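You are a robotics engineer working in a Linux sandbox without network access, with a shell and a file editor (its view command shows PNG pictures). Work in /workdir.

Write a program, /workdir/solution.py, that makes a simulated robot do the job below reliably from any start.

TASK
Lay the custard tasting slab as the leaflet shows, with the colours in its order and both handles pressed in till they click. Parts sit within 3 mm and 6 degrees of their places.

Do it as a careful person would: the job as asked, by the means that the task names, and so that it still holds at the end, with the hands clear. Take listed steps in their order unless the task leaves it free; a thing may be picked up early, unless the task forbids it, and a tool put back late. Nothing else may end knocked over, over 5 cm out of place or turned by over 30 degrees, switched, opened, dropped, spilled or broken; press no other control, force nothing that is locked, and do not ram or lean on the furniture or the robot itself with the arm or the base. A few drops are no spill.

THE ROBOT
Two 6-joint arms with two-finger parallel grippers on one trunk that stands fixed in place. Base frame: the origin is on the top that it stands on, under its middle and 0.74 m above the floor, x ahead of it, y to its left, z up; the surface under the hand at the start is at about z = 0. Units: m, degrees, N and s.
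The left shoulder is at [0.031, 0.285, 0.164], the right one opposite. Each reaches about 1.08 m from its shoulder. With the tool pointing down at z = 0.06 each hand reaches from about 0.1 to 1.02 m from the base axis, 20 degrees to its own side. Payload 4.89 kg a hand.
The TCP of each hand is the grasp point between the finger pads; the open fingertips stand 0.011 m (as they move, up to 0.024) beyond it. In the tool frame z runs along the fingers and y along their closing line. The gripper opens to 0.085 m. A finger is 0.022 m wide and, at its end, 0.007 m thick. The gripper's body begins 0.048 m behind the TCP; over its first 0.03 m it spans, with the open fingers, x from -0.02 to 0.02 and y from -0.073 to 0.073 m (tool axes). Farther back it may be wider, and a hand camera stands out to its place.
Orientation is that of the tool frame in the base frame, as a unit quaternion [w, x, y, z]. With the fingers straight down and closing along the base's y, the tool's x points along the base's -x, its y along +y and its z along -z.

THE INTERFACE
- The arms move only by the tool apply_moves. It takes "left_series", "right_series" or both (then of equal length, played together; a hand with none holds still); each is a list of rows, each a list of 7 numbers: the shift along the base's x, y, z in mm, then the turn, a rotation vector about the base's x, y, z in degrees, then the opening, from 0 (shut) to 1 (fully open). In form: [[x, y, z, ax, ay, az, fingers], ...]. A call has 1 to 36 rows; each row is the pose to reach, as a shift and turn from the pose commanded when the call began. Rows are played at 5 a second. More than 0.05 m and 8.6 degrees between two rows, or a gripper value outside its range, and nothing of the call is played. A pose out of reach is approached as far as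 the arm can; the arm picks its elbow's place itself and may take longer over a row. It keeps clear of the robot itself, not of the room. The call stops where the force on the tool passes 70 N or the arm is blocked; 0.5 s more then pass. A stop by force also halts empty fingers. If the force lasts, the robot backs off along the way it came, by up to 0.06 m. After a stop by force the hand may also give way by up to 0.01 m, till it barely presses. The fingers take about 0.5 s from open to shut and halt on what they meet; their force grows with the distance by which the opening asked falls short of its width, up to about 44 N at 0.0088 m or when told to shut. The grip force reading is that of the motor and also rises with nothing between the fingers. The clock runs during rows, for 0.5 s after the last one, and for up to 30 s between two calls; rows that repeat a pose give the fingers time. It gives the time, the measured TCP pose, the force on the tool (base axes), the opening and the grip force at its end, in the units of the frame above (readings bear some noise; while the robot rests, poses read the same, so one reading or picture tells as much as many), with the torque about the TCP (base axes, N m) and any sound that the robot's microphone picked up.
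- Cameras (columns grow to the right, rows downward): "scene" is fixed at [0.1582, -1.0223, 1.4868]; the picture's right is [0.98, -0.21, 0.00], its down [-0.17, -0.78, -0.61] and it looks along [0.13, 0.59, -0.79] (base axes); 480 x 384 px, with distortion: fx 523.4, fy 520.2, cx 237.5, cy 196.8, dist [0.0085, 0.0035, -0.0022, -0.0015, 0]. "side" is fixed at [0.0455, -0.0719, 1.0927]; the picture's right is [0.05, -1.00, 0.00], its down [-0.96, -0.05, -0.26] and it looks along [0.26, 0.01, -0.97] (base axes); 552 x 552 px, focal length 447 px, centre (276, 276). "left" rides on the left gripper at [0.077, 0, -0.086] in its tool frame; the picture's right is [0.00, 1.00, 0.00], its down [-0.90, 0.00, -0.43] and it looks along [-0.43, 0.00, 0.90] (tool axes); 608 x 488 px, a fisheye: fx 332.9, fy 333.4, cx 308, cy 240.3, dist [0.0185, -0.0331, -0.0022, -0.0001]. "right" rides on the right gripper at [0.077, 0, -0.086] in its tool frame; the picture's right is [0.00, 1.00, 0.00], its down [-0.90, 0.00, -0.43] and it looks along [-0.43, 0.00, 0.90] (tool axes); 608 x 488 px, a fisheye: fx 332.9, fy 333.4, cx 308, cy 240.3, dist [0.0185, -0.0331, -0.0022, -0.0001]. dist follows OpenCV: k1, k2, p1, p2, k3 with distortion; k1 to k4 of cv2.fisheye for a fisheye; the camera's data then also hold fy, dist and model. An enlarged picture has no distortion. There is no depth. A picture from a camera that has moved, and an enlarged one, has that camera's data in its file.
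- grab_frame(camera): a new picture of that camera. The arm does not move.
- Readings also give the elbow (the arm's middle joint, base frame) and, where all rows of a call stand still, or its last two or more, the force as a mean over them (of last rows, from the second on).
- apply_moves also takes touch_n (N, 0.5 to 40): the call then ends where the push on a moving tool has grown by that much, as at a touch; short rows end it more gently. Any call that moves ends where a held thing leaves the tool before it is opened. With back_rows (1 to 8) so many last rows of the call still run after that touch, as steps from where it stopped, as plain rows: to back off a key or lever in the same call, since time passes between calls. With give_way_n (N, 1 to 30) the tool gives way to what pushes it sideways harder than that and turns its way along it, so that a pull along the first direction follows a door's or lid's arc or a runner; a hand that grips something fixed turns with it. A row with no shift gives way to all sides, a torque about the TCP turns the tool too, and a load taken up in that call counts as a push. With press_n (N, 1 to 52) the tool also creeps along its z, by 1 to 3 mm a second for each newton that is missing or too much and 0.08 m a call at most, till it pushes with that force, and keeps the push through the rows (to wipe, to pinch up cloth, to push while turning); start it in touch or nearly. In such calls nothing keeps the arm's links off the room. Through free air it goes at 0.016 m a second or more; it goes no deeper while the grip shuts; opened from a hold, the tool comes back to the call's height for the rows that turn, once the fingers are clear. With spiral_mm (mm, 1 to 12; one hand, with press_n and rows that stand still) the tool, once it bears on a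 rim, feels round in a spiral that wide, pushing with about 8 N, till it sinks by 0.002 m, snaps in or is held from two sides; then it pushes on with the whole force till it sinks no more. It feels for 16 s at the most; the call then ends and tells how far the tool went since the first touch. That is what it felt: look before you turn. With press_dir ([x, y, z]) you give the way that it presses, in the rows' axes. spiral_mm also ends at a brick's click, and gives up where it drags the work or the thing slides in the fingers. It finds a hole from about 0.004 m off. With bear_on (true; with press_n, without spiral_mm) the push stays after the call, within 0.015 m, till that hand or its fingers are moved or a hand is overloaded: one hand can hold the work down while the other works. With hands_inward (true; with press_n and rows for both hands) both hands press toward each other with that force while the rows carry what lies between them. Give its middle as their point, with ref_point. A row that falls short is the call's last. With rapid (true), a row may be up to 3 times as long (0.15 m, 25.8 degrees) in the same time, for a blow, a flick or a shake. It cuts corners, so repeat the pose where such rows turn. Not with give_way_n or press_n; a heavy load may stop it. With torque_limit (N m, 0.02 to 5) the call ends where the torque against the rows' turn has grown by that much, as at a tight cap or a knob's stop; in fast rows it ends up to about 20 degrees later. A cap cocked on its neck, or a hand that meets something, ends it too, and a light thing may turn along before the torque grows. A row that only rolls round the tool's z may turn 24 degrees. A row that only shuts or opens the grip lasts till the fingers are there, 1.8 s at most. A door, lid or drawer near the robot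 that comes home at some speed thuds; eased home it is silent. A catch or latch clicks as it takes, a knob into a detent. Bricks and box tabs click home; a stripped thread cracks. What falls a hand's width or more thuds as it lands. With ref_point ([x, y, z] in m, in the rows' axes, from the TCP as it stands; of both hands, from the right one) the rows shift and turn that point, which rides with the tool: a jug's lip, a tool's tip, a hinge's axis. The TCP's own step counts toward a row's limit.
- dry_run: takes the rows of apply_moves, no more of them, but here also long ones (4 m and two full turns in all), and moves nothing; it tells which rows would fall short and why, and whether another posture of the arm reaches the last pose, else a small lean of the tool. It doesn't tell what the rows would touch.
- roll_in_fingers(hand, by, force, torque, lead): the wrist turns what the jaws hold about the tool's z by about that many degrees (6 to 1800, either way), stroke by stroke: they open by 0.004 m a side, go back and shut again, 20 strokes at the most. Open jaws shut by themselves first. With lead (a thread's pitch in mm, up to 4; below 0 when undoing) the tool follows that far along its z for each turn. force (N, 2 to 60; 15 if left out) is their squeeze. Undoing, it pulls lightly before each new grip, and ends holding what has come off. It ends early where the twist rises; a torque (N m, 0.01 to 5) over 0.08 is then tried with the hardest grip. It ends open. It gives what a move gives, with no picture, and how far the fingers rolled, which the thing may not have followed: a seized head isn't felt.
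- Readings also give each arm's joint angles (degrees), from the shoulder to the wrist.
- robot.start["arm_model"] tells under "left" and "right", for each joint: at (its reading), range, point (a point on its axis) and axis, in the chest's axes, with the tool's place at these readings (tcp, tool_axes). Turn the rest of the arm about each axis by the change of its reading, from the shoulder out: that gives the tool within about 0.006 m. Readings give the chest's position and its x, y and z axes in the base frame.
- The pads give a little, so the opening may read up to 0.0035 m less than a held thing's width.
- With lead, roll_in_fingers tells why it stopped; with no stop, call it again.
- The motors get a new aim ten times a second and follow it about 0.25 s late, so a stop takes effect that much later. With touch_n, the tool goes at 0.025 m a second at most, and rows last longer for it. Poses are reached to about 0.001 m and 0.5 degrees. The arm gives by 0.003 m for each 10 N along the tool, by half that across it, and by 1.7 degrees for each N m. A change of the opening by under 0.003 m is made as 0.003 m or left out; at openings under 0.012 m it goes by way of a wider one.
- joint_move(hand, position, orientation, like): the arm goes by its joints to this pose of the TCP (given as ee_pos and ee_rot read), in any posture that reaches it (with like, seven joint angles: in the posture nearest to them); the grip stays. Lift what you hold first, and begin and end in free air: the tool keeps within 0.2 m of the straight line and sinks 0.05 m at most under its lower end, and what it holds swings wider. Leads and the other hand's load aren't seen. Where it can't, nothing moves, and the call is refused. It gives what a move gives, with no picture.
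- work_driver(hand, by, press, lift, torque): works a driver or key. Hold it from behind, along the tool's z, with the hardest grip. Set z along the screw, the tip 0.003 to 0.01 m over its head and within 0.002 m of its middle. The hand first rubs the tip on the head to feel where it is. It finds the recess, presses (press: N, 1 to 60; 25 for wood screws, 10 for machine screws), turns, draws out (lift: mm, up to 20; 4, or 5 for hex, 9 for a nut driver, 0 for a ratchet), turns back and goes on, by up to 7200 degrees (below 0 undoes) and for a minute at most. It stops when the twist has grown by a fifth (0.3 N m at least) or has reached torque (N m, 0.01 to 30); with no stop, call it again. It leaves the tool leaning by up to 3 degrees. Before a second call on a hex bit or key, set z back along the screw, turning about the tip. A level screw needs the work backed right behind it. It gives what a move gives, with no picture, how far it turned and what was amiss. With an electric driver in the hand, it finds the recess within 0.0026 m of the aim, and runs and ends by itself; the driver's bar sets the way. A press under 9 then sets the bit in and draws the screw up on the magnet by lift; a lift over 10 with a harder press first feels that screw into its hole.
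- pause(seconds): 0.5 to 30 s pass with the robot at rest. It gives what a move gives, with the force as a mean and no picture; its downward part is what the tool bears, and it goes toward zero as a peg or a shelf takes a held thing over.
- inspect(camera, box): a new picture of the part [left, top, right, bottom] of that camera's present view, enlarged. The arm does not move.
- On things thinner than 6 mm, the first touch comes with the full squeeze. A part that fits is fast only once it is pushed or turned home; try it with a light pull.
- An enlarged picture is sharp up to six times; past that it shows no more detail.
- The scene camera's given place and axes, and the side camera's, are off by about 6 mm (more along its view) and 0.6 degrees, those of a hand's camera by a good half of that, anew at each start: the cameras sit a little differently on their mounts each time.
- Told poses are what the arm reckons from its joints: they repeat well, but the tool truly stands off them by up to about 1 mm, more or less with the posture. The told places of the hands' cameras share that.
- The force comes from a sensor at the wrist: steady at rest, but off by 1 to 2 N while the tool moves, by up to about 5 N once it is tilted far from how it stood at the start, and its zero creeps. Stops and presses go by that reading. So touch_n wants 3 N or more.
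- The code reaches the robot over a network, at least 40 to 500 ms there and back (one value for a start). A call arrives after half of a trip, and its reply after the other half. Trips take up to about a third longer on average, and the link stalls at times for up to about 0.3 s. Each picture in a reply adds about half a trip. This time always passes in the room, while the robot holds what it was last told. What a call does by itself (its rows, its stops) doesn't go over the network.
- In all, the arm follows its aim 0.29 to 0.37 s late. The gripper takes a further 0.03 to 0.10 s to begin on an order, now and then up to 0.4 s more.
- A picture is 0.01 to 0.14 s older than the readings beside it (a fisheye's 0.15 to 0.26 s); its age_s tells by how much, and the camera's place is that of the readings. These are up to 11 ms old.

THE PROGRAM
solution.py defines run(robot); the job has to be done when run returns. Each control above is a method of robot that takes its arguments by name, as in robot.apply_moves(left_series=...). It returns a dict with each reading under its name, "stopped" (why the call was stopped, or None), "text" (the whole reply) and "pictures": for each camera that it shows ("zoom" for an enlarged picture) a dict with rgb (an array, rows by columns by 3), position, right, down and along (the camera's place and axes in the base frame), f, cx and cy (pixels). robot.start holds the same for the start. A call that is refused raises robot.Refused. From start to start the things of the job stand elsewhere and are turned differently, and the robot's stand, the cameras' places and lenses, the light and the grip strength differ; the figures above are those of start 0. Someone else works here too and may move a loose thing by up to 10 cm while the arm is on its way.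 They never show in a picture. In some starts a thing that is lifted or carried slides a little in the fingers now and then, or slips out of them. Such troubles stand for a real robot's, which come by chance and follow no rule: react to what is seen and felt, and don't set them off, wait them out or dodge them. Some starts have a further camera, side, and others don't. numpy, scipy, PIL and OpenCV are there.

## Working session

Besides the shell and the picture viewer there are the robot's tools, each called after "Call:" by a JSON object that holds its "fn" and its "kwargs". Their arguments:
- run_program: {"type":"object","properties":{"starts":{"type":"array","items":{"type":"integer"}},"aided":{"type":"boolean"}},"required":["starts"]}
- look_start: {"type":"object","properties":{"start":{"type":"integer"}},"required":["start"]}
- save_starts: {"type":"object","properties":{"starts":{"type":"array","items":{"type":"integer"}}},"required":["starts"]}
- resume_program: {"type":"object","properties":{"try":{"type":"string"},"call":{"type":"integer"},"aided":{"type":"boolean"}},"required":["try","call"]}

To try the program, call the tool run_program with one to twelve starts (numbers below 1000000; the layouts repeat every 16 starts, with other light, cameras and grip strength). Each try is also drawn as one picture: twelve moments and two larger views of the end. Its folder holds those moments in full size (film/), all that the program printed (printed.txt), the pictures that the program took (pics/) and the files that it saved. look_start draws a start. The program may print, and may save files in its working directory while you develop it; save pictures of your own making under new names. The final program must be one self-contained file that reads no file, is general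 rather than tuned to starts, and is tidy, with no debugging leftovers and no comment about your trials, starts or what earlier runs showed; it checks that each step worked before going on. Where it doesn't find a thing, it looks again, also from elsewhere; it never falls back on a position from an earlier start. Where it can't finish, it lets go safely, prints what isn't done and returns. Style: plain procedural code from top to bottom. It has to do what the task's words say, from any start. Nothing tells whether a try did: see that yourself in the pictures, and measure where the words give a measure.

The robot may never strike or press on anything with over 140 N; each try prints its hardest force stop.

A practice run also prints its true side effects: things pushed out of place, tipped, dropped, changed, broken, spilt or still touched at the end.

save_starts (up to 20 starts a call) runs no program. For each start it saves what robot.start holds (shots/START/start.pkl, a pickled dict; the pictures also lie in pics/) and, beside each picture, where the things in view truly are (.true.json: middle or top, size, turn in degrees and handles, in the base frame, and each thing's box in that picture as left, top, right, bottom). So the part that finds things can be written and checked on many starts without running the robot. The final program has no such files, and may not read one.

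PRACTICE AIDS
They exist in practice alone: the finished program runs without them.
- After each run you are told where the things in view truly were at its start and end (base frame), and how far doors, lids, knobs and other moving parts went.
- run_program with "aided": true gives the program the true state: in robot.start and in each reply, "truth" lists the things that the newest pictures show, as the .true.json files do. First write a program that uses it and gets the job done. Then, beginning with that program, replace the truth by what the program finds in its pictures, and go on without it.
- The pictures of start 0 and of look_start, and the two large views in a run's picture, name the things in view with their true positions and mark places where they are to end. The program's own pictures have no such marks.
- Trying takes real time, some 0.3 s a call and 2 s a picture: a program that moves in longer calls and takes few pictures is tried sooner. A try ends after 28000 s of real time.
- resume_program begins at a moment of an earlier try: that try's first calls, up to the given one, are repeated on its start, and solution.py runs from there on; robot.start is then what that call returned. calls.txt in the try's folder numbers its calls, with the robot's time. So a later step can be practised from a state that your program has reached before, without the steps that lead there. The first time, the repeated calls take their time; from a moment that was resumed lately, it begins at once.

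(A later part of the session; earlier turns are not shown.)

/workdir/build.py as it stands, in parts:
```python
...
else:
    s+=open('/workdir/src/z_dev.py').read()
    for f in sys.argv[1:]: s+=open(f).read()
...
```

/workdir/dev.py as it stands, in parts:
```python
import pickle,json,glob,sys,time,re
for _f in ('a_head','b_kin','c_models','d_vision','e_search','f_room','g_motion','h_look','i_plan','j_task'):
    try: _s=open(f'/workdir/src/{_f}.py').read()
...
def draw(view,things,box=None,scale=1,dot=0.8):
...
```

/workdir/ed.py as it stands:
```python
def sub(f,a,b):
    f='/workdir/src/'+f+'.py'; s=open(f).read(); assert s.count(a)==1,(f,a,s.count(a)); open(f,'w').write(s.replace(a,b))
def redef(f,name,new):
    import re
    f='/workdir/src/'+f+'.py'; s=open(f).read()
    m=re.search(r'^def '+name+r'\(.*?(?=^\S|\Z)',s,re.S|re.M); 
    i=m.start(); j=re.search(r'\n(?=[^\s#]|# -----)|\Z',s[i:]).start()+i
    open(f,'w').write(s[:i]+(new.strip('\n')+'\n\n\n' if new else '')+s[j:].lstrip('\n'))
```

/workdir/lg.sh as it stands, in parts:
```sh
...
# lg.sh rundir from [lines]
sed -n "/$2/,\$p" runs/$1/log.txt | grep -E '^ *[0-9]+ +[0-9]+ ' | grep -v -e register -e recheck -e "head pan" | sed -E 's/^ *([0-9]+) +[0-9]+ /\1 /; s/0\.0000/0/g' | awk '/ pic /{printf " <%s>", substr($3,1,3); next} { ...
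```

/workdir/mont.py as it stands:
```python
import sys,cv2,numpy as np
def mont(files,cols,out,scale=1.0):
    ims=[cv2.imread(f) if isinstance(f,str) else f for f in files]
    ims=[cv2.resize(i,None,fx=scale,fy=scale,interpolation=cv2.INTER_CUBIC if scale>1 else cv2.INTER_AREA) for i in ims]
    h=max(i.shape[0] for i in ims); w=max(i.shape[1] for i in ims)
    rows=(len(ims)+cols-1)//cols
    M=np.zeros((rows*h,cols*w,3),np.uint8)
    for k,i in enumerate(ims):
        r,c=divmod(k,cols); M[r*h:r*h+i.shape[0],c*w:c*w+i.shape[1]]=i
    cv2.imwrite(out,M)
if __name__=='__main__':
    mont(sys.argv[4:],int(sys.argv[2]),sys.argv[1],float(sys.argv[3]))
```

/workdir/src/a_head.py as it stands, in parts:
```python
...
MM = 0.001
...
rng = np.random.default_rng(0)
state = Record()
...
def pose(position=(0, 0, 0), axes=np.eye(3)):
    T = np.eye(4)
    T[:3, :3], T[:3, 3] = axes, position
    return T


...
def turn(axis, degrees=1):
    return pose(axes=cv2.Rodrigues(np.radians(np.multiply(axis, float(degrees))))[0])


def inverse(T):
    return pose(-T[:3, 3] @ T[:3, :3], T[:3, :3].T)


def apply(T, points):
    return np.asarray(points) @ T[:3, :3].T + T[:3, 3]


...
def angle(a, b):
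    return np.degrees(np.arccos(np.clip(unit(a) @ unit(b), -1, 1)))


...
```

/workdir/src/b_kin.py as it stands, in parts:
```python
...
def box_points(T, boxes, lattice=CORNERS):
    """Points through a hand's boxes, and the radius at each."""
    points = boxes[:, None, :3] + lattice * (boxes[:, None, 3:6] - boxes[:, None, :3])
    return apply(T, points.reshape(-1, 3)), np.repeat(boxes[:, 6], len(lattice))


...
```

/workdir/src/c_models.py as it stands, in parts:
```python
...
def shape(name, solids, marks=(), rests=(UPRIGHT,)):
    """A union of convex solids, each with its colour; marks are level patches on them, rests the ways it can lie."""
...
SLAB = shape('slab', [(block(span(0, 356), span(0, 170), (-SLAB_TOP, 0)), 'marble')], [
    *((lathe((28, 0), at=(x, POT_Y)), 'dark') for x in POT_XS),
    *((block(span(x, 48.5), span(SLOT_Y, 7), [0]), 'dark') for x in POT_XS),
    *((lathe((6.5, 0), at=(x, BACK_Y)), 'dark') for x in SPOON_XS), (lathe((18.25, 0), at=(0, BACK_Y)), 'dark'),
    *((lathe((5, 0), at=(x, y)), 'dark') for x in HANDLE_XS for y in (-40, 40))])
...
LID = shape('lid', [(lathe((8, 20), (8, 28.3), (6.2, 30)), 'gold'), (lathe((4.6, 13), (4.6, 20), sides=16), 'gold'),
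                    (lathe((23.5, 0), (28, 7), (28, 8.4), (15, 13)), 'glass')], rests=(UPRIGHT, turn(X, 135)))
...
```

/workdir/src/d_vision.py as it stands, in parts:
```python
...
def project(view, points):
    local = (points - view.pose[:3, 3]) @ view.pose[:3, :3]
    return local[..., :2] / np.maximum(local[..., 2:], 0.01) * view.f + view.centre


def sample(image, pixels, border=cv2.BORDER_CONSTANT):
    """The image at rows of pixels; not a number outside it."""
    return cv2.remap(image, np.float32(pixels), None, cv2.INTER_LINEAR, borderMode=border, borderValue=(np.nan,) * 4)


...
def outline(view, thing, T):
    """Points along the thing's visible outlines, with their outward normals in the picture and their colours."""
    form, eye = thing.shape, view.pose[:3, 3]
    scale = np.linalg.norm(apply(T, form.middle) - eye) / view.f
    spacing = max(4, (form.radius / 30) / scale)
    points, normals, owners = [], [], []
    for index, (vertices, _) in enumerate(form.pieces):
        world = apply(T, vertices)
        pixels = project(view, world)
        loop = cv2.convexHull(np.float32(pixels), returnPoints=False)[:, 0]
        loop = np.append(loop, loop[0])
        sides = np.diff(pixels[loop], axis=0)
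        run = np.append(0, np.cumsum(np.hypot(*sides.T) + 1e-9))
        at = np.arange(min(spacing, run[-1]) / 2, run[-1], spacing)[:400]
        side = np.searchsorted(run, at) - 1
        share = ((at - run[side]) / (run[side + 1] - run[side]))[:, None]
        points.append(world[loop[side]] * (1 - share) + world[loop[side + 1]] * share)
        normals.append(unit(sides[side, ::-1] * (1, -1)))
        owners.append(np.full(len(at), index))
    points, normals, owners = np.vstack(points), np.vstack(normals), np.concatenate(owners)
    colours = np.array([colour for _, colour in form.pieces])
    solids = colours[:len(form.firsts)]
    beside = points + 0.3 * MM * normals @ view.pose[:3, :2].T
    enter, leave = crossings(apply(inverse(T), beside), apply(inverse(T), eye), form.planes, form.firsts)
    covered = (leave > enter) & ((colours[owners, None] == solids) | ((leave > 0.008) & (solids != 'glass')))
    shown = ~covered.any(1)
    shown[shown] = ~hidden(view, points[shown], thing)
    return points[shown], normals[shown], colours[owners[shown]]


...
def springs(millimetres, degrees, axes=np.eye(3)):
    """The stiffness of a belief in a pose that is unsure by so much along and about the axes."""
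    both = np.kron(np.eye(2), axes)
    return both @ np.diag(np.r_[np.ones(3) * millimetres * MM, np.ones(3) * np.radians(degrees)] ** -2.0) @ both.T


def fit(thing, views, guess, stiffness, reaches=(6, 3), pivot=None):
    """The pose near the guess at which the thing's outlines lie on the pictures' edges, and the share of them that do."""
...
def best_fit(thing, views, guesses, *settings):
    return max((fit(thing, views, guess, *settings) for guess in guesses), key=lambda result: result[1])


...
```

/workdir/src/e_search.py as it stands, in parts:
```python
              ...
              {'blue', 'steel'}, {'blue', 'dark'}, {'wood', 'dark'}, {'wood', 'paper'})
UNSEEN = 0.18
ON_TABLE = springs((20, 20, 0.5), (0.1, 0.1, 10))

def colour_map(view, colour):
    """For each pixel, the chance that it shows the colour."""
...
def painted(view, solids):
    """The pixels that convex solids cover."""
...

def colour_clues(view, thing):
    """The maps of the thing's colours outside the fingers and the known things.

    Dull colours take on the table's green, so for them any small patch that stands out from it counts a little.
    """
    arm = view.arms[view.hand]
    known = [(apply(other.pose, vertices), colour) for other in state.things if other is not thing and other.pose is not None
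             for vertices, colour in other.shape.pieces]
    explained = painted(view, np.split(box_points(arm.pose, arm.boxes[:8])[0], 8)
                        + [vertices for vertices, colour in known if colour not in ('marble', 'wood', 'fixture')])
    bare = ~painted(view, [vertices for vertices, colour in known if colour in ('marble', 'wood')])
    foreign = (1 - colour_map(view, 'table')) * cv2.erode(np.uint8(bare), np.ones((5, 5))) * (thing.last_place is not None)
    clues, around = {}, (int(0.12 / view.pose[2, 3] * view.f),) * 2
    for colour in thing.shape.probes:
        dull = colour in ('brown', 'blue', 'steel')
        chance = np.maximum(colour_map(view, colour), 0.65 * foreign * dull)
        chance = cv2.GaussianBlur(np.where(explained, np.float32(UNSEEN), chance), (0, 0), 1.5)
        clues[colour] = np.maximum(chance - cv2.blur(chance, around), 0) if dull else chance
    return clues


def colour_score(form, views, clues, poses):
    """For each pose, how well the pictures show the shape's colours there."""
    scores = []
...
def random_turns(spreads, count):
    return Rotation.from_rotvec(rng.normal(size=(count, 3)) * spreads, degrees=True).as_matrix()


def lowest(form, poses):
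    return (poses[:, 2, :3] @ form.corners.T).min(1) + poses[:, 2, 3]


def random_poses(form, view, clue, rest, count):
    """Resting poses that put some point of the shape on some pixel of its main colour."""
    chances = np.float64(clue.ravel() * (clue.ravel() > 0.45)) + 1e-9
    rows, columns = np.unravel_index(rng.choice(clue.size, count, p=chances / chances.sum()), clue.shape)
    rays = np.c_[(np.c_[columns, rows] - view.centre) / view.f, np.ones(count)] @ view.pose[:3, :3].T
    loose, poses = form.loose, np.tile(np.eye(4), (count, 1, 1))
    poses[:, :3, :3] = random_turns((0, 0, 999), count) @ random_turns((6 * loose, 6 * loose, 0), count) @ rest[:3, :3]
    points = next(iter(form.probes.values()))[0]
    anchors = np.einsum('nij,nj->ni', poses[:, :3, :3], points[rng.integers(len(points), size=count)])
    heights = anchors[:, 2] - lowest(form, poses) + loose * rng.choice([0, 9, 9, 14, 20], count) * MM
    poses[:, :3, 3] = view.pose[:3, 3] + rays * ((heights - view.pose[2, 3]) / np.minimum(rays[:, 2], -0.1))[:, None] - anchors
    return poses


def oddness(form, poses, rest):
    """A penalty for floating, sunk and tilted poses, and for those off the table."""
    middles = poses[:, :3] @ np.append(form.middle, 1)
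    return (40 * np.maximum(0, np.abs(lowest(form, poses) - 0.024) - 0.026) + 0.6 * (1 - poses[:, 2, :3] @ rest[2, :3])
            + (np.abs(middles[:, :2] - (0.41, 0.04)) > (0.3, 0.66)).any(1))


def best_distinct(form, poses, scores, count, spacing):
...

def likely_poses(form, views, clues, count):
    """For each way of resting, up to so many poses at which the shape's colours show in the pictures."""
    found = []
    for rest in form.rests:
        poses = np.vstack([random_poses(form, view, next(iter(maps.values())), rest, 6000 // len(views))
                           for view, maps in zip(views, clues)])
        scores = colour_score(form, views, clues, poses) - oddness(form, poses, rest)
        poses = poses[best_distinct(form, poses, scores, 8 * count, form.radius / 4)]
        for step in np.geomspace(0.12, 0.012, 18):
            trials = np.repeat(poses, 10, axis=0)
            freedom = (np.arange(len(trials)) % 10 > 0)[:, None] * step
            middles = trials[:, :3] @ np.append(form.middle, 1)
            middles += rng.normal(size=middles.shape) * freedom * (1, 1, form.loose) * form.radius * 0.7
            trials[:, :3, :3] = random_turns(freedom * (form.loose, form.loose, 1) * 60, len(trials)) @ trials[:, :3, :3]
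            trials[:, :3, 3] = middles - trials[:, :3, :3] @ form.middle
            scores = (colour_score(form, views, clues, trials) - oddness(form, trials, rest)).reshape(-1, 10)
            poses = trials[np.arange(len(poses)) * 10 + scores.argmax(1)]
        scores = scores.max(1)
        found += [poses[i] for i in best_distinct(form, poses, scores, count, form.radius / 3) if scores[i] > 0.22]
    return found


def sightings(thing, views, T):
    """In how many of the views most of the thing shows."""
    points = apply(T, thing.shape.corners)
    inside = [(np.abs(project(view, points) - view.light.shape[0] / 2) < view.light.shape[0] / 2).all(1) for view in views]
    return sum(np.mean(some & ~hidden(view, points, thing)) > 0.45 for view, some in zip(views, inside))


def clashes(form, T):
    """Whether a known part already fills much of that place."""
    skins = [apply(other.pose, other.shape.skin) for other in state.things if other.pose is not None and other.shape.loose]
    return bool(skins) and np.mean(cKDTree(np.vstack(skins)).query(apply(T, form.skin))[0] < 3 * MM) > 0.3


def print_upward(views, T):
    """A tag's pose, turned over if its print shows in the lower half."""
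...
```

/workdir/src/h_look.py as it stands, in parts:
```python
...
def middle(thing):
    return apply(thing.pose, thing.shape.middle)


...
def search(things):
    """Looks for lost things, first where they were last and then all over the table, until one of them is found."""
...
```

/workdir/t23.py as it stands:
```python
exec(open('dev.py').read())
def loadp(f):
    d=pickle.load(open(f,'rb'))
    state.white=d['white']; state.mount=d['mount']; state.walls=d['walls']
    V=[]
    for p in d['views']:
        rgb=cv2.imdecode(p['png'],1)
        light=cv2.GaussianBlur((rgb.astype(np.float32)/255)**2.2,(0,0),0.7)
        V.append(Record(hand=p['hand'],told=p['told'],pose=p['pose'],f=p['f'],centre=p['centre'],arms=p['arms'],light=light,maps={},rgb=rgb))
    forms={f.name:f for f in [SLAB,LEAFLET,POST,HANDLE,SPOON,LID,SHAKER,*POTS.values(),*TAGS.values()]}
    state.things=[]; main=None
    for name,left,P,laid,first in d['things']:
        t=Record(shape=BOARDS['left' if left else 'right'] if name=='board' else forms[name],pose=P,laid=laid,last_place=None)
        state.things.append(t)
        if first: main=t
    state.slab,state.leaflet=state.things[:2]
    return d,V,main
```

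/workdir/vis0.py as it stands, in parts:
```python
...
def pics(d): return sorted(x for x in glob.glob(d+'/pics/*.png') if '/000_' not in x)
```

View /workdir/v/m.png

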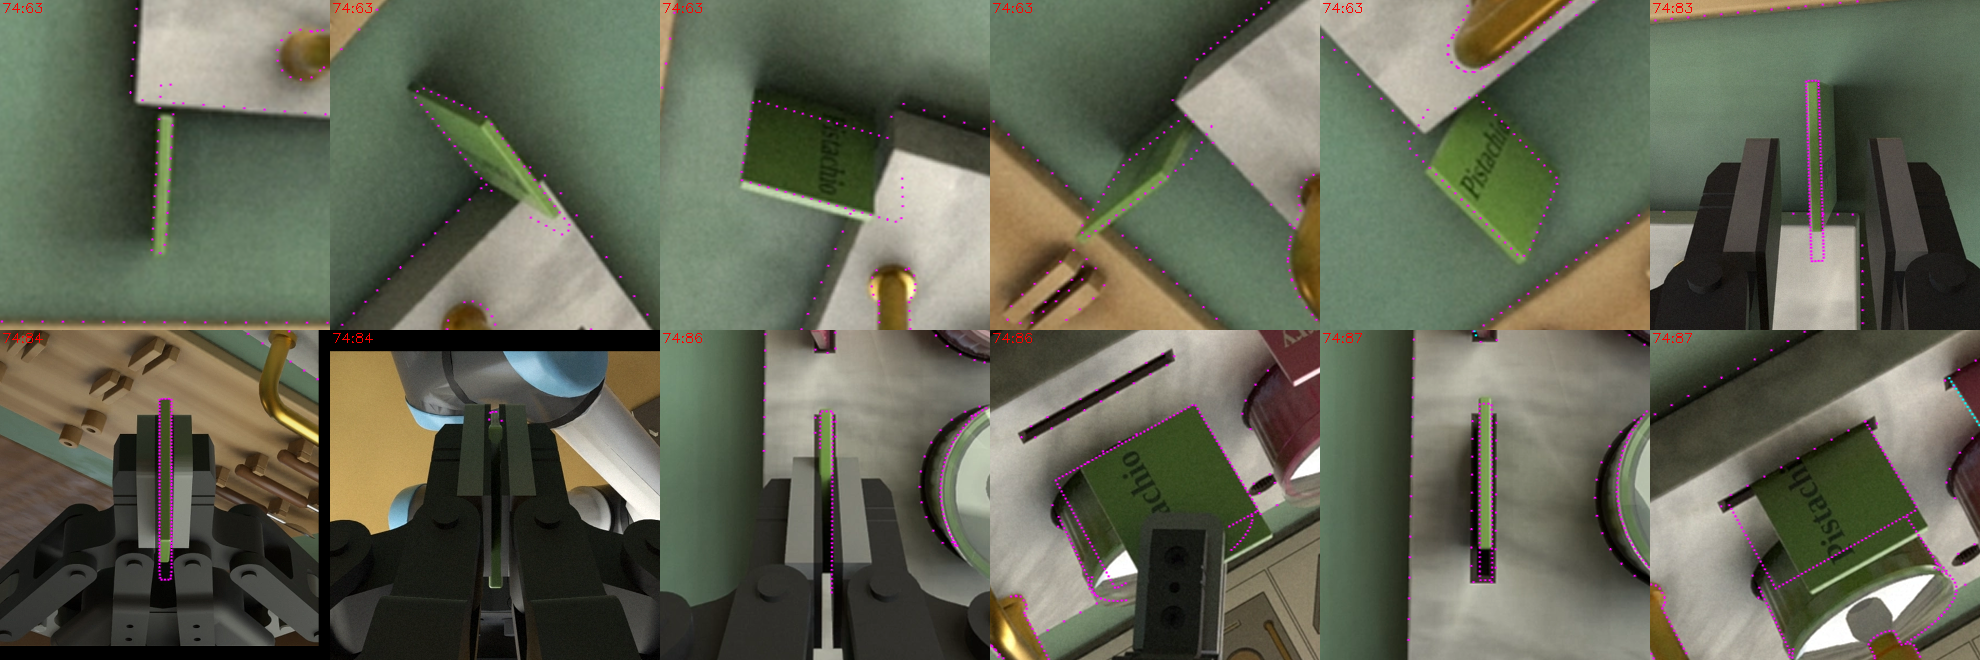

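```bash
cd /workdir && cp -r src src_bak4 && cat > p2.py <<'EOF'
from ed import *
redef('e_search','colour_clues','''
def colour_clues(view, thing):
    """The maps of the thing's colours outside the fingers and the known things.

    A thing that has fallen may show only dull or glassy sides, so for it any small patch counts a little
    that is not the colour of the table or board round it.
    """
    arm = view.arms[view.hand]
    known = [(apply(other.pose, vertices), colour) for other in state.things if other is not thing and other.pose is not None
             for vertices, colour in other.shape.pieces]
    explained = painted(view, np.split(box_points(arm.pose, arm.boxes[:8])[0], 8)
                        + [vertices for vertices, colour in known if colour not in ('marble', 'wood', 'fixture')])
    slab, boards = (painted(view, [vertices for vertices, colour in known if colour == ground]) for ground in ('marble', 'wood'))
    foreign = sum((1 - colour_map(view, ground)) * cv2.erode(np.uint8(where & ~slab), np.ones((5, 5)))
                  for ground, where in (('table', ~boards), ('wood', boards))) * (thing.last_place is not None)
    clues, around = {}, (int(0.12 / view.pose[2, 3] * view.f),) * 2
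    for colour in thing.shape.probes:
        dull = colour in ('brown', 'blue', 'steel')
        chance = np.maximum(colour_map(view, colour), 0.65 * foreign * (dull or thing.shape is LID))
        chance = cv2.GaussianBlur(np.where(explained, np.float32(UNSEEN), chance), (0, 0), 1.5)
        clues[colour] = np.maximum(chance - cv2.blur(chance, around), 0) if dull else chance
    return clues
''')
redef('e_search','random_poses','''
def coloured_spots(views, clues, heights):
    """For each height, a point near it that shows the colour in one view, and most likely in the others too."""
    spots = []
    for view, clue, some in zip(views, clues, np.array_split(heights, len(views))):
        chances = np.float64(clue.ravel() * (clue.ravel() > 0.45)) + 1e-9
        rows, columns = np.unravel_index(rng.choice(clue.size, some.shape, p=chances / chances.sum()), clue.shape)
        rays = np.dstack([(np.dstack([columns, rows]) - view.centre) / view.f, np.ones(some.shape)]) @ view.pose[:3, :3].T
        spots.append(view.pose[:3, 3] + rays * ((some - view.pose[2, 3]) / np.minimum(rays[..., 2], -0.1))[..., None])
    spots = np.vstack(spots)
    agreement = sum(np.nan_to_num(sample(clue, project(view, spots)), nan=UNSEEN) for view, clue in zip(views, clues))
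    return spots[np.arange(len(spots)), agreement.argmax(1)]


def random_poses(form, views, clues, rest, count):
    """Poses near a way of resting, or turned anyhow, that put some point of the shape where its main colour shows."""
    poses, (colour, (points, _)) = np.tile(np.eye(4), (count, 1, 1)), next(iter(form.probes.items()))
    if rest is None:
        poses[:, :3, :3] = random_turns(999, count)
    else:
        poses[:, :3, :3] = random_turns((0, 0, 999), count) @ random_turns(np.multiply((6, 6, 0), form.loose), count) @ rest[:3, :3]
    anchors = np.einsum('nij,nj->ni', poses[:, :3, :3], points[rng.integers(len(points), size=count)])
    grounds = rng.choice([0, 0, 9, 9, 9, 14, 22, 22, 30, 40, 50], (count, 12 if form.loose else 1)) * MM * form.loose
    heights = grounds + (anchors[:, 2] - lowest(form, poses))[:, None]
    poses[:, :3, 3] = coloured_spots(views, [maps[colour] for maps in clues], heights) - anchors
    return poses
''')
sub('e_search','For each height, a point near it that shows the colour in one view, and most likely in the others too.','For each row of heights, the point at one of them that best shows the colour in all the views.')
redef('e_search','oddness','''
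def oddness(form, poses, rest):
    """A penalty for floating, sunk and tilted poses, and for those off the table."""
    middles = poses[:, :3] @ np.append(form.middle, 1)
    tilted = 0 if rest is None else 0.6 * (1 - poses[:, 2, :3] @ rest[2, :3])
    return 40 * np.maximum(0, np.abs(lowest(form, poses) - 0.028) - 0.03) + tilted + (np.abs(middles[:, :2] - (0.41, 0.04)) > (0.3, 0.66)).any(1)
''')
sub('e_search','def likely_poses(form, views, clues, count):','def likely_poses(form, views, clues, rests, count):')
sub('e_search','''    for rest in form.rests:
        poses = np.vstack([random_poses(form, view, next(iter(maps.values())), rest, 6000 // len(views))
                           for view, maps in zip(views, clues)])
''','''    for rest in rests:
        poses = random_poses(form, views, clues, rest, 6000)
''')
redef('e_search','find','''
def buried(thing, T):
    """The share of a thing that would be inside the table or the other things."""
    points = apply(T, thing.shape.skin)
    inside = points[:, 2] < -2 * MM
    for other in state.things:
        if other is not thing and other.pose is not None:
            depths = apply(inverse(other.pose), points) @ other.shape.planes[:, :3].T + other.shape.planes[:, 3]
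            inside |= (np.maximum.reduceat(depths, other.shape.firsts, axis=1) < -2 * MM).any(1)
    return inside.mean()


def find(things, views):
    """Looks in the views for things of one shape and gives poses to those that it finds."""
    thing, form = things[0], things[0].shape
    fallen = form.loose and any(thing.pose is None and thing.last_place is not None for thing in things)
    thing = next((thing for thing in things if thing.pose is None), None)
    if thing is None:
        return
    clues, found = [colour_clues(view, thing) for view in views], []
    guesses = likely_poses(form, views, clues, form.rests + (None, None) * fallen, len(things) + 2)
    for guess in guesses if form.loose else guesses + [T @ turn(Z, 180) for T in guesses]:
        T, support = fit(thing, views, guess, *((springs(5, 12), (8, 3)) if form.loose else (ON_TABLE, (40, 24, 8) if form is not SLAB else (24, 8))))
        if form.kind in EASILY_MISTAKEN and 0.55 < support < (1 if fallen else 0.8):
            others = [T @ pose(form.middle) @ turn(rotation) @ pose(-form.middle) for rotation in EASILY_MISTAKEN[form.kind]]
            T, support = best_fit(thing, views, [T, *others], springs(3, 8), (5, 3))
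        colour = colour_score(form, views, clues, T[None])[0]
        dev_found(form, T, support, colour, buried(thing, T))  # dev
        if support > (0.7 if form.loose else 0.55) and colour > 0.28 and sightings(thing, views, T) >= min(2, len(views)):
            found.append((support * (1 + colour) * (1 - form.loose * buried(thing, T)), T))
    for _, T in sorted(found, key=lambda entry: -entry[0]):
        missing = [thing for thing in things if thing.pose is None]
        if missing and not (form.loose and clashes(form, T)):
            missing[0].pose = print_upward(views, T) if form.kind == 'tag' else T
''')
sub('e_search',"UNSEEN = 0.18\n","EASILY_MISTAKEN = {'spoon': np.outer((-35, 35, -70, 70, 180), Z), 'tag': [90 * Y]}\nUNSEEN = 0.18\n")
sub('d_vision',"((leave > 0.008) & (solids != 'glass')))","(leave > 0.008))")
open('src/z_dev.py','a').write('''

_found = []


def dev_found(*a):
    _found.append(a)
''')
EOF
python p2.py; cat dev.py; sed -n '/^def find(/,/^def take_white/p' src_bak4/e_search.py | head -5; grep -n "find(" src/*.py; cat t8.py
```

```text
import pickle,json,glob,sys,time,re
for _f in ('a_head','b_kin','c_models','d_vision','e_search','f_room','g_motion','h_look','i_plan','j_task'):
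    try: _s=open(f'/workdir/src/{_f}.py').read()
    except FileNotFoundError: continue
    exec(compile(_s,_f,'exec'))
from mont import mont
np.set_printoptions(suppress=True,linewidth=160)
state.__dict__.update(mount={h:np.eye(4) for h in HANDS},things=[],white={},holds={},walls=np.array([.66,.69]))
STARTS=[33,18,19,20,21,22,23,25,26,27,30,31]
def truth(s):
    out=[]
    for f in sorted(glob.glob(f'/workdir/shots/{s%16}/pics/*.true.json')):
        for t in json.load(open(f))['things']:
            if not any(t['name']==o['name'] and t['centre']==o['centre'] for o in out): out.append(t)
    return out
def loadviews(s):
    V=[]
    for p in pickle.load(open(f'/workdir/runs/011_start{s}/data.pkl','rb'))['views']:
        p['rgb']=cv2.imdecode(p['rgb'],1); v=make_view(p['hand'],p,{h:stance(h,solve(h,p['tools'][h]),p['gaps'][h]) for h in HANDS}); v.tag=p['tag']; v.rgb=p['rgb']; V.append(v)
    return V
def draw(view,things,box=None,scale=1,dot=0.8):
    im=view.rgb[:,:,::-1]; o=np.zeros(2)
    if box is not None:
        c=project(view,np.array(box[0])); r=box[1]*view.f/((np.array(box[0])-view.pose[:3,3])@view.pose[:3,2]); scale=box[2]/2/r; o=c-r
    n=box[2] if box is not None else int(608*scale)
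    im=cv2.warpAffine(im,np.array([[scale,0,-o[0]*scale],[0,scale,-o[1]*scale]]),(n,n),flags=cv2.INTER_CUBIC)
    for t in things:
        if t.pose is None: continue
        P=outline(view,t,t.pose)[0]
        for u in (project(view,P)-o)*scale:
            if 0<=u[0]<n-1 and 0<=u[1]<n-1: cv2.circle(im,(int(u[0]*16),int(u[1]*16)),int(16*dot),(255,0,255) if 'pink' not in t.shape.name else (255,255,0),-1,cv2.LINE_AA,4)
    return im
def ortho(v,T,w,h,res):
    a,b=np.meshgrid((np.arange(w)-(w-1)/2)*res,(np.arange(h)-(h-1)/2)*res)
    m=project(v,apply(T,np.dstack([a,-b,0*a]))).astype(np.float32)
    return cv2.remap(v.rgb,m,None,cv2.INTER_CUBIC)[:,:,::-1].copy()

def ray(v,u): return unit(v.pose[:3,:3]@np.r_[(np.array(u)-v.centre)/v.f,1])
def tri(*vu):
    A=np.zeros((3,3)); b=np.zeros(3)
    for v,u in vu:
        d=ray(v,u); M=np.eye(3)-np.outer(d,d); A+=M; b+=M@v.pose[:3,3]
    return np.linalg.solve(A,b)
def hit(v,u,z):
    e,d=v.pose[:3,3],ray(v,u); return e+d*(z-e[2])/d[2]
def dev_log(*a): print('   log',*[np.round(x,3) if isinstance(x,(float,np.ndarray,np.floating)) else x for x in a])
def dev_views(*a,**k): pass
def find(things, views):
    """Looks in the views for things of one shape and gives poses to those that it finds."""
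    thing, form = things[0], things[0].shape
    clues, found = [colour_clues(view, thing) for view in views], []
    guesses = likely_poses(form, views, clues, len(things) + 2)
src/e_search.py:196:def find(things, views):
src/h_look.py:85:        find(list(alike), views)
src/h_look.py:135:        find([slab], [view])
src/t_phys2.py:18:        res.append((np.hypot(*W[4,:2]),q.round(),W[2].round(3),W[4].round(3),'ok' if 'every row' in t else t[t.rfind('row 5'):][:70]))
from t7 import *
import dev
_fit=dev.fit; LOG=[]
def lfit(thing,views,*a,**k):
    r=_fit(thing,views,*a,**k); LOG.append((r[1],r[0])); return r
dev.fit=lfit
if __name__=='__main__':
  R={}
  for s in [int(a) for a in sys.argv[1:]] or STARTS:
    V=setup(s); t0=time.time(); line=''
    state.things=[Record(shape=POST,pose=shift(.06,y),hand='x') for y in (.42,-.42)]+[Record(shape=SLAB,pose=cal[s,'left'][1],hand='x')]
    for h,shapes in (('right',[(BOARDS['right'],1),(HANDLE,2),(SPOON,4)]+[(TAGS[c],1) for c in FLAVOURS]),('left',[(BOARDS['left'],1)]+[(POTS[c],1) for c in FLAVOURS]+[(LID,4),(SHAKER,1)])):
        W=[v for v in V if v.hand==h and v.tag in('board','wide')]
        for sh,n in shapes:
            T=[Record(shape=sh,pose=None,hand=h,last_place=None) for _ in range(n)]; state.things+=T; LOG.clear(); find(T,W)
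            got=[t.pose for t in T if t.pose is not None]
            rest=[q for q,P in LOG if all(np.linalg.norm(apply(P,sh.middle)-apply(g,sh.middle))>.018 for g in got)]
            line+=' %s%s[%s|%s]'%('!!!' if len(got)<n else '',sh.name[:2]+sh.name[-1],' '.join('%02d'%(q*100) for q,P in LOG if any(P is g for g in got)),'%02d'%(100*max(rest)) if rest else '')
    print(s,'%.0fs'%(time.time()-t0),line,flush=True)
    R[s]=[(t.shape.name,t.hand,t.pose) for t in state.things[3:]]
    cv2.imwrite(f'v/r{s}.png',draw(V[4],state.things,dot=.6)); cv2.imwrite(f'v/l{s}.png',draw(V[13],state.things,dot=.6))
  pickle.dump(R,open('found.pkl','wb'))
```

```bash
cd /workdir && export OMP_NUM_THREADS=1 OPENBLAS_NUM_THREADS=1; cat > p3.py <<'EOF'
from ed import *
sub('e_search','''    fallen = form.loose and any(thing.pose is None and thing.last_place is not None for thing in things)
    thing = next((thing for thing in things if thing.pose is None), None)
    if thing is None:
        return
''','''    fallen = form.loose and thing.last_place is not None
''')
EOF
python p3.py; cat >> dev.py <<'EOF'
_found=[]
def dev_found(*a): _found.append(a)
EOF
cat > t40.py <<'EOF'
# search regression on the drops of earlier runs
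exec(open('t23.py').read())
import os
def cases(runs):
    out=[]
    for r in runs:
        L=open(r+'/log.txt').read().split('\n')
        for i,l in enumerate(L):
            m=re.search(r'MISHAP (.*) at .* slipped out',l)
            if not m: continue
            name=m.group(1); pics=[]
            for l2 in L[i+1:]:
                if ' pic ' in l2: pics.append(l2.split()[-1])
                p=re.search(r' plan '+name+r' \[(.*?)\]',l2)
                if p and pics: out.append((f'{r}/{pics[-1]}.pkl',name,np.array([float(x) for x in p.group(1).split()]),len(pics))); break
                if 'MISHAP' in l2 or 'JOB' in l2: break
    return out
EXTRA=[('014_start64',30,'lid',(.368,.2,.045)),('014_start66',48,'lid',(.445,.075,.03)),('014_start67',53,'lid',(.609,.426,.015)),('014_start73',36,'lid',(.532,.158,.025)),('014_start68',31,'lid',(.335,.13,.065))]
def one(f,name,at,known=True):
    d,V,_=loadp(f)
    c=[t for t in state.things if t.shape.name==name]
    if known: t=min((t for t in c if t.pose is not None),key=lambda t:np.linalg.norm(middle(t)-at)); old=t.pose
    else: t=[t for t in c if t.pose is None][0]; old=None
    t.pose=None; t.last_place=at; _found.clear(); t0=time.time(); find([t],V)
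    if t.pose is None: res='NONE'
    else: res='%4.1fmm %3.0fdeg'%(1e3*np.linalg.norm(middle(t)-at),0 if old is None else angle(old[:3,2],t.pose[:3,2]))
    best=sorted(_found,key=lambda x:-x[2]*(1+x[3])*(1-x[4]))
    far=[x for x in best if np.linalg.norm(apply(x[1],x[0].middle)-at)>.02][:1]
    near=[x for x in best if np.linalg.norm(apply(x[1],x[0].middle)-at)<=.02]
    print(f[9:20],name,res,'near',len(near),*['%.2f/%.2f/%.2f'%x[2:] for x in near[:3]],'far',*['%.2f/%.2f/%.2f'%x[2:] for x in far],'%.0fs'%(time.time()-t0),flush=True)
    return t,V
if __name__=='__main__':
    dev_log=lambda *a:None
    C=[(glob.glob(f'runs/{r}/{n:03d}_*.pkl')[0],k,np.array(p),0) for r,n,k,p in EXTRA]+cases(sorted(glob.glob('runs/014_*')))
    C=[c for c in C if any(a in c[1] or a in c[0] for a in sys.argv[2:]) or len(sys.argv)<3]
    ims=[]
    for f,name,at,n in C[int(sys.argv[1][0])::int(sys.argv[1][1])]:
        t,V=one(f,name,at,n>0)
        for v in V[:2]:
            im=draw(v,[t],(at,.06,160),dot=.5); cv2.putText(im,f[14:20],(2,12),0,0.4,(0,0,255),1); ims.append(im)
    mont(ims,12,f'v/s{sys.argv[1][0]}.png')
EOF
python t40.py 02 > o0.txt 2>&1 & python t40.py 12 > o1.txt 2>&1; wait; cat o0.txt o1.txt
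```

```text
start64/030 lid  5.4mm   0deg near 10 0.89/0.59/0.00 0.88/0.59/0.00 0.64/0.59/0.01 far 1s
start67/053 lid NONE near 0 far 0.57/0.64/0.02 2s
start68/031 lid NONE near 0 far 0.61/0.36/0.01 1s
start64/019 brown pot  0.3mm   0deg near 13 0.84/0.52/0.00 0.83/0.52/0.00 0.82/0.53/0.00 far 2s
start64/121 green tag  0.6mm   0deg near 11 0.96/0.80/0.00 0.96/0.80/0.00 0.96/0.80/0.00 far 2s
start64/148 spoon  0.8mm   1deg near 6 0.94/0.69/0.00 0.94/0.69/0.00 0.92/0.68/0.00 far 0.66/0.49/0.03 5s
start65/007 handle  0.0mm   0deg near 7 0.97/0.74/0.00 0.96/0.73/0.00 0.97/0.69/0.00 far 0.52/0.50/0.00 2s
start65/035 lid  0.5mm   0deg near 9 0.92/0.77/0.00 0.91/0.78/0.00 0.91/0.77/0.00 far 0.43/0.53/0.00 1s
start65/051 brown tag  0.3mm   0deg near 7 0.87/0.63/0.00 0.86/0.63/0.00 0.87/0.57/0.00 far 0.60/0.33/0.00 2s
start65/065 shaker  0.6mm   0deg near 10 0.91/0.55/0.00 0.89/0.56/0.00 0.88/0.56/0.00 far 0.61/0.50/0.00 2s
start65/088 spoon  0.4mm   0deg near 4 0.95/0.52/0.00 0.95/0.52/0.00 0.95/0.46/0.00 far 0.73/0.39/0.00 4s
start66/018 yellow pot  0.5mm   0deg near 10 0.94/0.64/0.00 0.94/0.64/0.00 0.94/0.64/0.00 far 0.58/0.26/0.00 2s
start66/028 pink pot  0.5mm   0deg near 13 0.89/0.73/0.00 0.90/0.71/0.00 0.89/0.71/0.00 far 0.51/0.42/0.06 2s
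start66/043 lid  0.5mm   0deg near 10 0.93/0.83/0.00 0.93/0.83/0.00 0.92/0.82/0.00 far 1s
start66/159 brown tag  0.5mm   0deg near 12 0.93/0.63/0.00 0.93/0.63/0.00 0.93/0.63/0.00 far 2s
start66/175 shaker  0.2mm   0deg near 8 0.90/0.48/0.00 0.90/0.47/0.00 0.72/0.42/0.00 far 0.55/0.47/0.00 2s
start67/013 handle 31.7mm  92deg near 1 0.75/0.46/0.26 far 0.98/0.87/0.00 2s
start67/150 yellow tag 25.9mm  25deg near 6 0.84/0.33/0.00 0.79/0.33/0.13 0.79/0.32/0.13 far 0.98/0.29/0.00 1s
start67/203 pink tag  0.2mm   1deg near 11 1.00/0.52/0.27 1.00/0.52/0.27 1.00/0.45/0.23 far 0.41/0.19/0.00 2s
start67/222 spoon  0.5mm   0deg near 5 0.92/0.76/0.00 0.92/0.76/0.00 0.92/0.76/0.00 far 0.63/0.49/0.05 5s
start68/052 lid  0.3mm   0deg near 9 0.98/0.81/0.00 0.98/0.79/0.00 0.97/0.79/0.00 far 0.53/0.58/0.00 2s
start68/062 brown tag  0.3mm   1deg near 8 0.75/0.58/0.00 0.75/0.57/0.00 0.74/0.58/0.00 far 0.49/0.32/0.00 2s
start68/076 shaker  0.2mm   0deg near 7 0.87/0.54/0.00 0.87/0.53/0.00 0.85/0.54/0.00 far 0.55/0.30/0.09 2s
start69/007 handle  0.2mm   0deg near 6 1.00/0.85/0.00 0.99/0.84/0.00 0.99/0.84/0.00 far 0.61/0.56/0.00 2s
start69/043 yellow tag  0.5mm   0deg near 11 0.97/0.60/0.00 0.97/0.60/0.00 0.97/0.60/0.00 far 0.36/0.18/0.00 2s
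start69/059 pink tag  0.5mm   0deg near 12 1.00/0.91/0.00 1.00/0.91/0.00 1.00/0.91/0.00 far 1s
start69/070 shaker  0.6mm   1deg near 8 0.89/0.54/0.00 0.88/0.55/0.00 0.86/0.53/0.00 far 0.62/0.52/0.00 2s
start69/092 spoon  0.5mm   0deg near 3 0.93/0.69/0.00 0.92/0.69/0.00 0.92/0.69/0.00 far 0.66/0.47/0.02 3s
start70/026 green pot  0.4mm   0deg near 10 0.94/0.69/0.00 0.94/0.67/0.00 0.93/0.69/0.00 far 2s
start70/048 brown tag  0.3mm   0deg near 11 0.94/0.63/0.00 0.94/0.63/0.00 0.94/0.62/0.00 far 0.16/0.40/0.00 2s
start70/067 green tag  0.2mm   0deg near 12 0.94/0.80/0.00 0.96/0.76/0.00 0.96/0.76/0.00 far 2s
start70/079 spoon  0.5mm   0deg near 6 0.92/0.76/0.00 0.91/0.76/0.00 0.91/0.76/0.00 far 0.66/0.53/0.00 5s
start70/102 spoon  0.9mm   1deg near 5 0.94/0.75/0.00 0.94/0.75/0.00 0.93/0.75/0.00 far 0.68/0.53/0.01 5s
start71/125 pink pot  0.6mm   0deg near 14 0.95/0.61/0.00 0.94/0.61/0.00 0.94/0.60/0.00 far 0.28/0.48/0.00 2s
start71/151 brown tag  0.5mm   0deg near 12 0.88/0.59/0.00 0.88/0.58/0.00 0.87/0.59/0.00 far 2s
start71/170 shaker  0.5mm   1deg near 5 0.84/0.39/0.00 0.84/0.39/0.00 0.84/0.36/0.00 far 0.52/0.41/0.00 2s
start71/193 spoon  9.0mm   1deg near 3 0.89/0.43/0.00 0.87/0.43/0.00 0.83/0.43/0.00 far 0.60/0.39/0.13 3s
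start73/011 handle  0.4mm   0deg near 5 0.98/0.73/0.00 0.97/0.75/0.00 0.97/0.73/0.00 far 0.55/0.42/0.04 2s
start73/136 lid  0.6mm   0deg near 10 0.98/0.80/0.00 0.97/0.80/0.00 0.97/0.80/0.00 far 1s
start73/146 yellow tag  0.2mm   0deg near 12 0.97/0.63/0.00 0.97/0.63/0.00 0.97/0.63/0.00 far 2s
start73/162 pink tag  0.6mm   0deg near 10 1.00/0.88/0.00 1.00/0.88/0.00 1.00/0.88/0.00 far 1s
start73/184 spoon  0.6mm   1deg near 5 0.92/0.71/0.00 0.92/0.71/0.00 0.92/0.71/0.00 far 0.67/0.51/0.03 4s
start74/036 lid  0.1mm   0deg near 10 0.96/0.81/0.00 0.97/0.80/0.00 0.96/0.81/0.00 far 0.35/0.53/0.00 2s
start74/049 brown tag  1.8mm   2deg near 9 0.88/0.51/0.00 0.85/0.51/0.00 0.85/0.51/0.00 far 0.64/0.35/0.00 2s
start74/063 green tag  4.7mm  91deg near 10 0.95/0.80/0.00 0.95/0.80/0.00 0.94/0.80/0.00 far 2s
start76/011 handle  0.4mm   0deg near 5 0.99/0.84/0.00 0.98/0.84/0.00 0.99/0.83/0.00 far 0.68/0.56/0.00 2s
start76/033 lid  0.7mm   1deg near 10 0.86/0.67/0.00 0.84/0.67/0.00 0.83/0.66/0.00 far 0.49/0.57/0.00 2s
start76/065 shaker  0.3mm   0deg near 4 0.83/0.38/0.00 0.56/0.40/0.00 0.58/0.36/0.00 far 0.56/0.39/0.00 2s
start76/091 spoon  0.4mm   0deg near 6 0.93/0.73/0.00 0.93/0.73/0.00 0.92/0.73/0.00 far 0.72/0.52/0.02 4s
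start66/048 lid NONE near 0 far 0.72/0.43/0.00 2s
start73/036 lid  4.0mm   0deg near 10 0.94/0.40/0.00 0.76/0.40/0.00 0.62/0.38/0.00 far 0.66/0.32/0.00 2s
start64/010 handle  0.2mm   0deg near 4 0.95/0.69/0.00 0.95/0.70/0.00 0.95/0.69/0.00 far 0.71/0.44/0.00 2s
start64/116 pink tag  0.4mm   0deg near 11 0.99/0.81/0.00 0.99/0.81/0.00 0.99/0.79/0.00 far 2s
start64/126 shaker  0.3mm   0deg near 5 0.85/0.46/0.00 0.86/0.45/0.00 0.85/0.46/0.00 far 0.40/0.39/0.33 2s
start64/158 spoon  0.5mm   0deg near 4 0.92/0.61/0.00 0.91/0.61/0.00 0.91/0.61/0.00 far 0.64/0.53/0.00 4s
start65/018 yellow pot  0.4mm   0deg near 13 0.95/0.64/0.00 0.95/0.64/0.00 0.94/0.64/0.00 far 0.56/0.31/0.00 2s
start65/046 yellow tag  0.6mm   0deg near 11 0.94/0.65/0.00 0.92/0.65/0.00 0.92/0.65/0.00 far 2s
start65/056 pink tag  0.4mm   0deg near 12 0.99/0.81/0.00 0.99/0.81/0.00 0.98/0.81/0.00 far 2s
start65/077 spoon  0.5mm   0deg near 3 0.96/0.72/0.00 0.96/0.72/0.00 0.96/0.72/0.00 far 0.75/0.51/0.04 4s
start66/007 handle  0.5mm   0deg near 5 0.96/0.75/0.00 0.94/0.75/0.00 0.93/0.75/0.00 far 0.54/0.42/0.01 2s
start66/023 brown pot  0.3mm   0deg near 14 0.89/0.56/0.00 0.87/0.58/0.00 0.87/0.56/0.00 far 2s
start66/037 lid NONE near 0 far 0.39/0.54/0.00 1s
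start66/152 yellow tag  0.6mm   0deg near 11 0.93/0.54/0.00 0.94/0.49/0.00 0.94/0.49/0.00 far 0.43/0.23/0.39 2s
start66/165 pink tag  0.4mm   0deg near 8 1.00/0.91/0.00 0.99/0.91/0.00 0.99/0.88/0.00 far 0.54/0.35/0.00 2s
start66/183 spoon  0.0mm   0deg near 7 0.91/0.56/0.00 0.91/0.56/0.00 0.91/0.56/0.00 far 0.61/0.46/0.27 5s
start67/060 lid NONE near 0 far 0.70/0.62/0.11 2s
start67/191 brown tag  0.2mm   0deg near 9 0.92/0.59/0.00 0.91/0.60/0.00 0.92/0.59/0.00 far 0.63/0.36/0.00 2s
start67/212 green tag  0.5mm   0deg near 11 0.86/0.67/0.00 0.85/0.67/0.00 0.87/0.63/0.00 far 2s
start67/228 spoon  0.9mm   1deg near 3 0.92/0.53/0.00 0.92/0.53/0.00 0.92/0.51/0.00 far 0.82/0.41/0.04 4s
start68/057 yellow tag  0.1mm   0deg near 11 0.95/0.74/0.00 0.93/0.74/0.00 0.93/0.74/0.00 far 2s
start68/070 green tag  0.4mm   0deg near 11 0.99/0.91/0.00 0.98/0.90/0.00 0.98/0.90/0.00 far 1s
start68/081 spoon  0.5mm   0deg near 5 0.91/0.61/0.00 0.87/0.61/0.00 0.86/0.61/0.00 far 0.63/0.53/0.00 4s
start69/026 green pot  0.6mm   0deg near 11 0.84/0.52/0.00 0.84/0.52/0.00 0.84/0.52/0.00 far 0.53/0.24/0.00 2s
start69/048 brown tag  0.2mm   0deg near 11 0.89/0.66/0.00 0.88/0.65/0.00 0.88/0.65/0.00 far 0.36/0.43/0.00 2s
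start69/064 green tag  0.4mm   0deg near 10 0.99/0.97/0.00 0.99/0.97/0.00 0.99/0.97/0.00 far 2s
start69/079 spoon  0.6mm   1deg near 3 0.91/0.71/0.00 0.91/0.71/0.00 0.91/0.71/0.00 far 0.60/0.51/0.05 3s
start70/011 handle  0.5mm   0deg near 6 0.86/0.72/0.00 0.86/0.68/0.00 0.86/0.68/0.00 far 0.46/0.47/0.00 2s
start70/043 yellow tag  0.6mm   0deg near 12 0.98/0.63/0.00 0.98/0.63/0.00 0.98/0.63/0.00 far 2s
start70/056 brown tag  0.2mm   0deg near 12 0.86/0.64/0.00 0.86/0.64/0.00 0.86/0.63/0.00 far 2s
start70/072 shaker  0.5mm   0deg near 6 0.87/0.44/0.00 0.79/0.55/0.10 0.78/0.55/0.10 far 0.53/0.53/0.00 2s
start70/094 spoon  0.5mm   0deg near 4 0.96/0.72/0.00 0.96/0.72/0.00 0.95/0.72/0.00 far 0.66/0.50/0.02 5s
start71/111 handle 37.8mm  93deg near 5 0.96/0.85/0.00 0.96/0.85/0.00 0.96/0.85/0.00 far 0.95/0.89/0.00 2s
start71/146 yellow tag  0.4mm   0deg near 10 0.89/0.47/0.00 0.88/0.47/0.00 0.88/0.47/0.00 far 0.43/0.30/0.00 2s
start71/164 green tag  0.4mm   0deg near 10 0.99/0.94/0.00 0.99/0.94/0.00 0.99/0.94/0.00 far 1s
start71/177 spoon  0.5mm   0deg near 5 0.92/0.51/0.00 0.92/0.51/0.00 0.92/0.52/0.00 far 0.78/0.44/0.00 4s
start71/201 spoon  0.5mm   0deg near 5 0.91/0.64/0.00 0.91/0.64/0.00 0.91/0.64/0.00 far 0.80/0.45/0.05 5s
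start73/031 lid  0.4mm   0deg near 10 0.96/0.82/0.00 0.96/0.81/0.00 0.95/0.81/0.00 far 1s
start73/141 lid  0.1mm   0deg near 10 0.97/0.77/0.00 0.97/0.77/0.00 0.97/0.77/0.00 far 1s
start73/151 brown tag  0.3mm   0deg near 7 0.84/0.60/0.00 0.83/0.60/0.00 0.84/0.57/0.00 far 0.63/0.36/0.00 2s
start73/167 green tag  0.4mm   1deg near 12 0.90/0.69/0.00 0.93/0.64/0.00 0.60/0.78/0.31 far 1s
start74/023 green pot  0.3mm   0deg near 12 0.87/0.56/0.00 0.87/0.56/0.00 0.87/0.56/0.00 far 0.45/0.33/0.00 2s
start74/041 lid  0.5mm   0deg near 10 0.96/0.82/0.00 0.96/0.80/0.00 0.95/0.81/0.00 far 1s
start74/056 pink tag  0.5mm   0deg near 11 0.97/0.95/0.00 0.97/0.95/0.00 0.97/0.94/0.00 far 2s
start74/106 spoon  0.4mm   1deg near 5 0.91/0.71/0.00 0.91/0.69/0.00 0.90/0.69/0.00 far 0.73/0.51/0.04 5s
start76/017 yellow pot  0.4mm   0deg near 12 0.94/0.62/0.00 0.93/0.62/0.00 0.93/0.62/0.00 far 0.54/0.33/0.00 2s
start76/058 green tag  0.5mm   0deg near 12 0.96/0.77/0.00 0.95/0.78/0.00 0.95/0.77/0.00 far 1s
start76/084 spoon  0.4mm   0deg near 5 0.91/0.68/0.00 0.90/0.68/0.00 0.90/0.68/0.00 far 0.63/0.47/0.00 5s
```

```bash
cd /workdir && export OMP_NUM_THREADS=1 OPENBLAS_NUM_THREADS=1; cat > t41.py <<'EOF'
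exec(open('t40.py').read().split("if __name__")[0])
ims=[]
for r,n,at,known in (('014_start67',53,(.609,.426,.015),0),('014_start68',31,(.335,.13,.065),0),('014_start66',48,(.445,.075,.03),0),('014_start66',37,None,1)):
    f=glob.glob(f'runs/{r}/{n:03d}_*.pkl')[0]
    if at is None: at=[c for c in cases(['runs/'+r]) if c[0]==f][0][2]; print(at)
    at=np.array(at)
    t,V=one(f,'lid',at,known); t.pose=None
    for v in V:
        ims.append(draw(v,[],(at,.06,190)))
    for v in V:
        c=colour_clues(v,t); rgb=v.rgb; v.rgb=np.uint8(255*np.dstack([c['gold'],c['gold'],c['glass']])); ims.append(draw(v,[],(at,.06,190))); v.rgb=rgb
mont(ims,10,'v/m.png')
EOF
python t41.py
```

```text
start67/053 lid NONE near 0 far 0.57/0.66/0.04 1s
start68/031 lid NONE near 0 far 0.63/0.37/0.01 1s
start66/048 lid NONE near 1 0.50/0.40/0.31 far 0.69/0.44/0.00 1s
[0.587  0.442  0.0149]
start66/037 lid NONE near 0 far 0.39/0.54/0.00 1s
```

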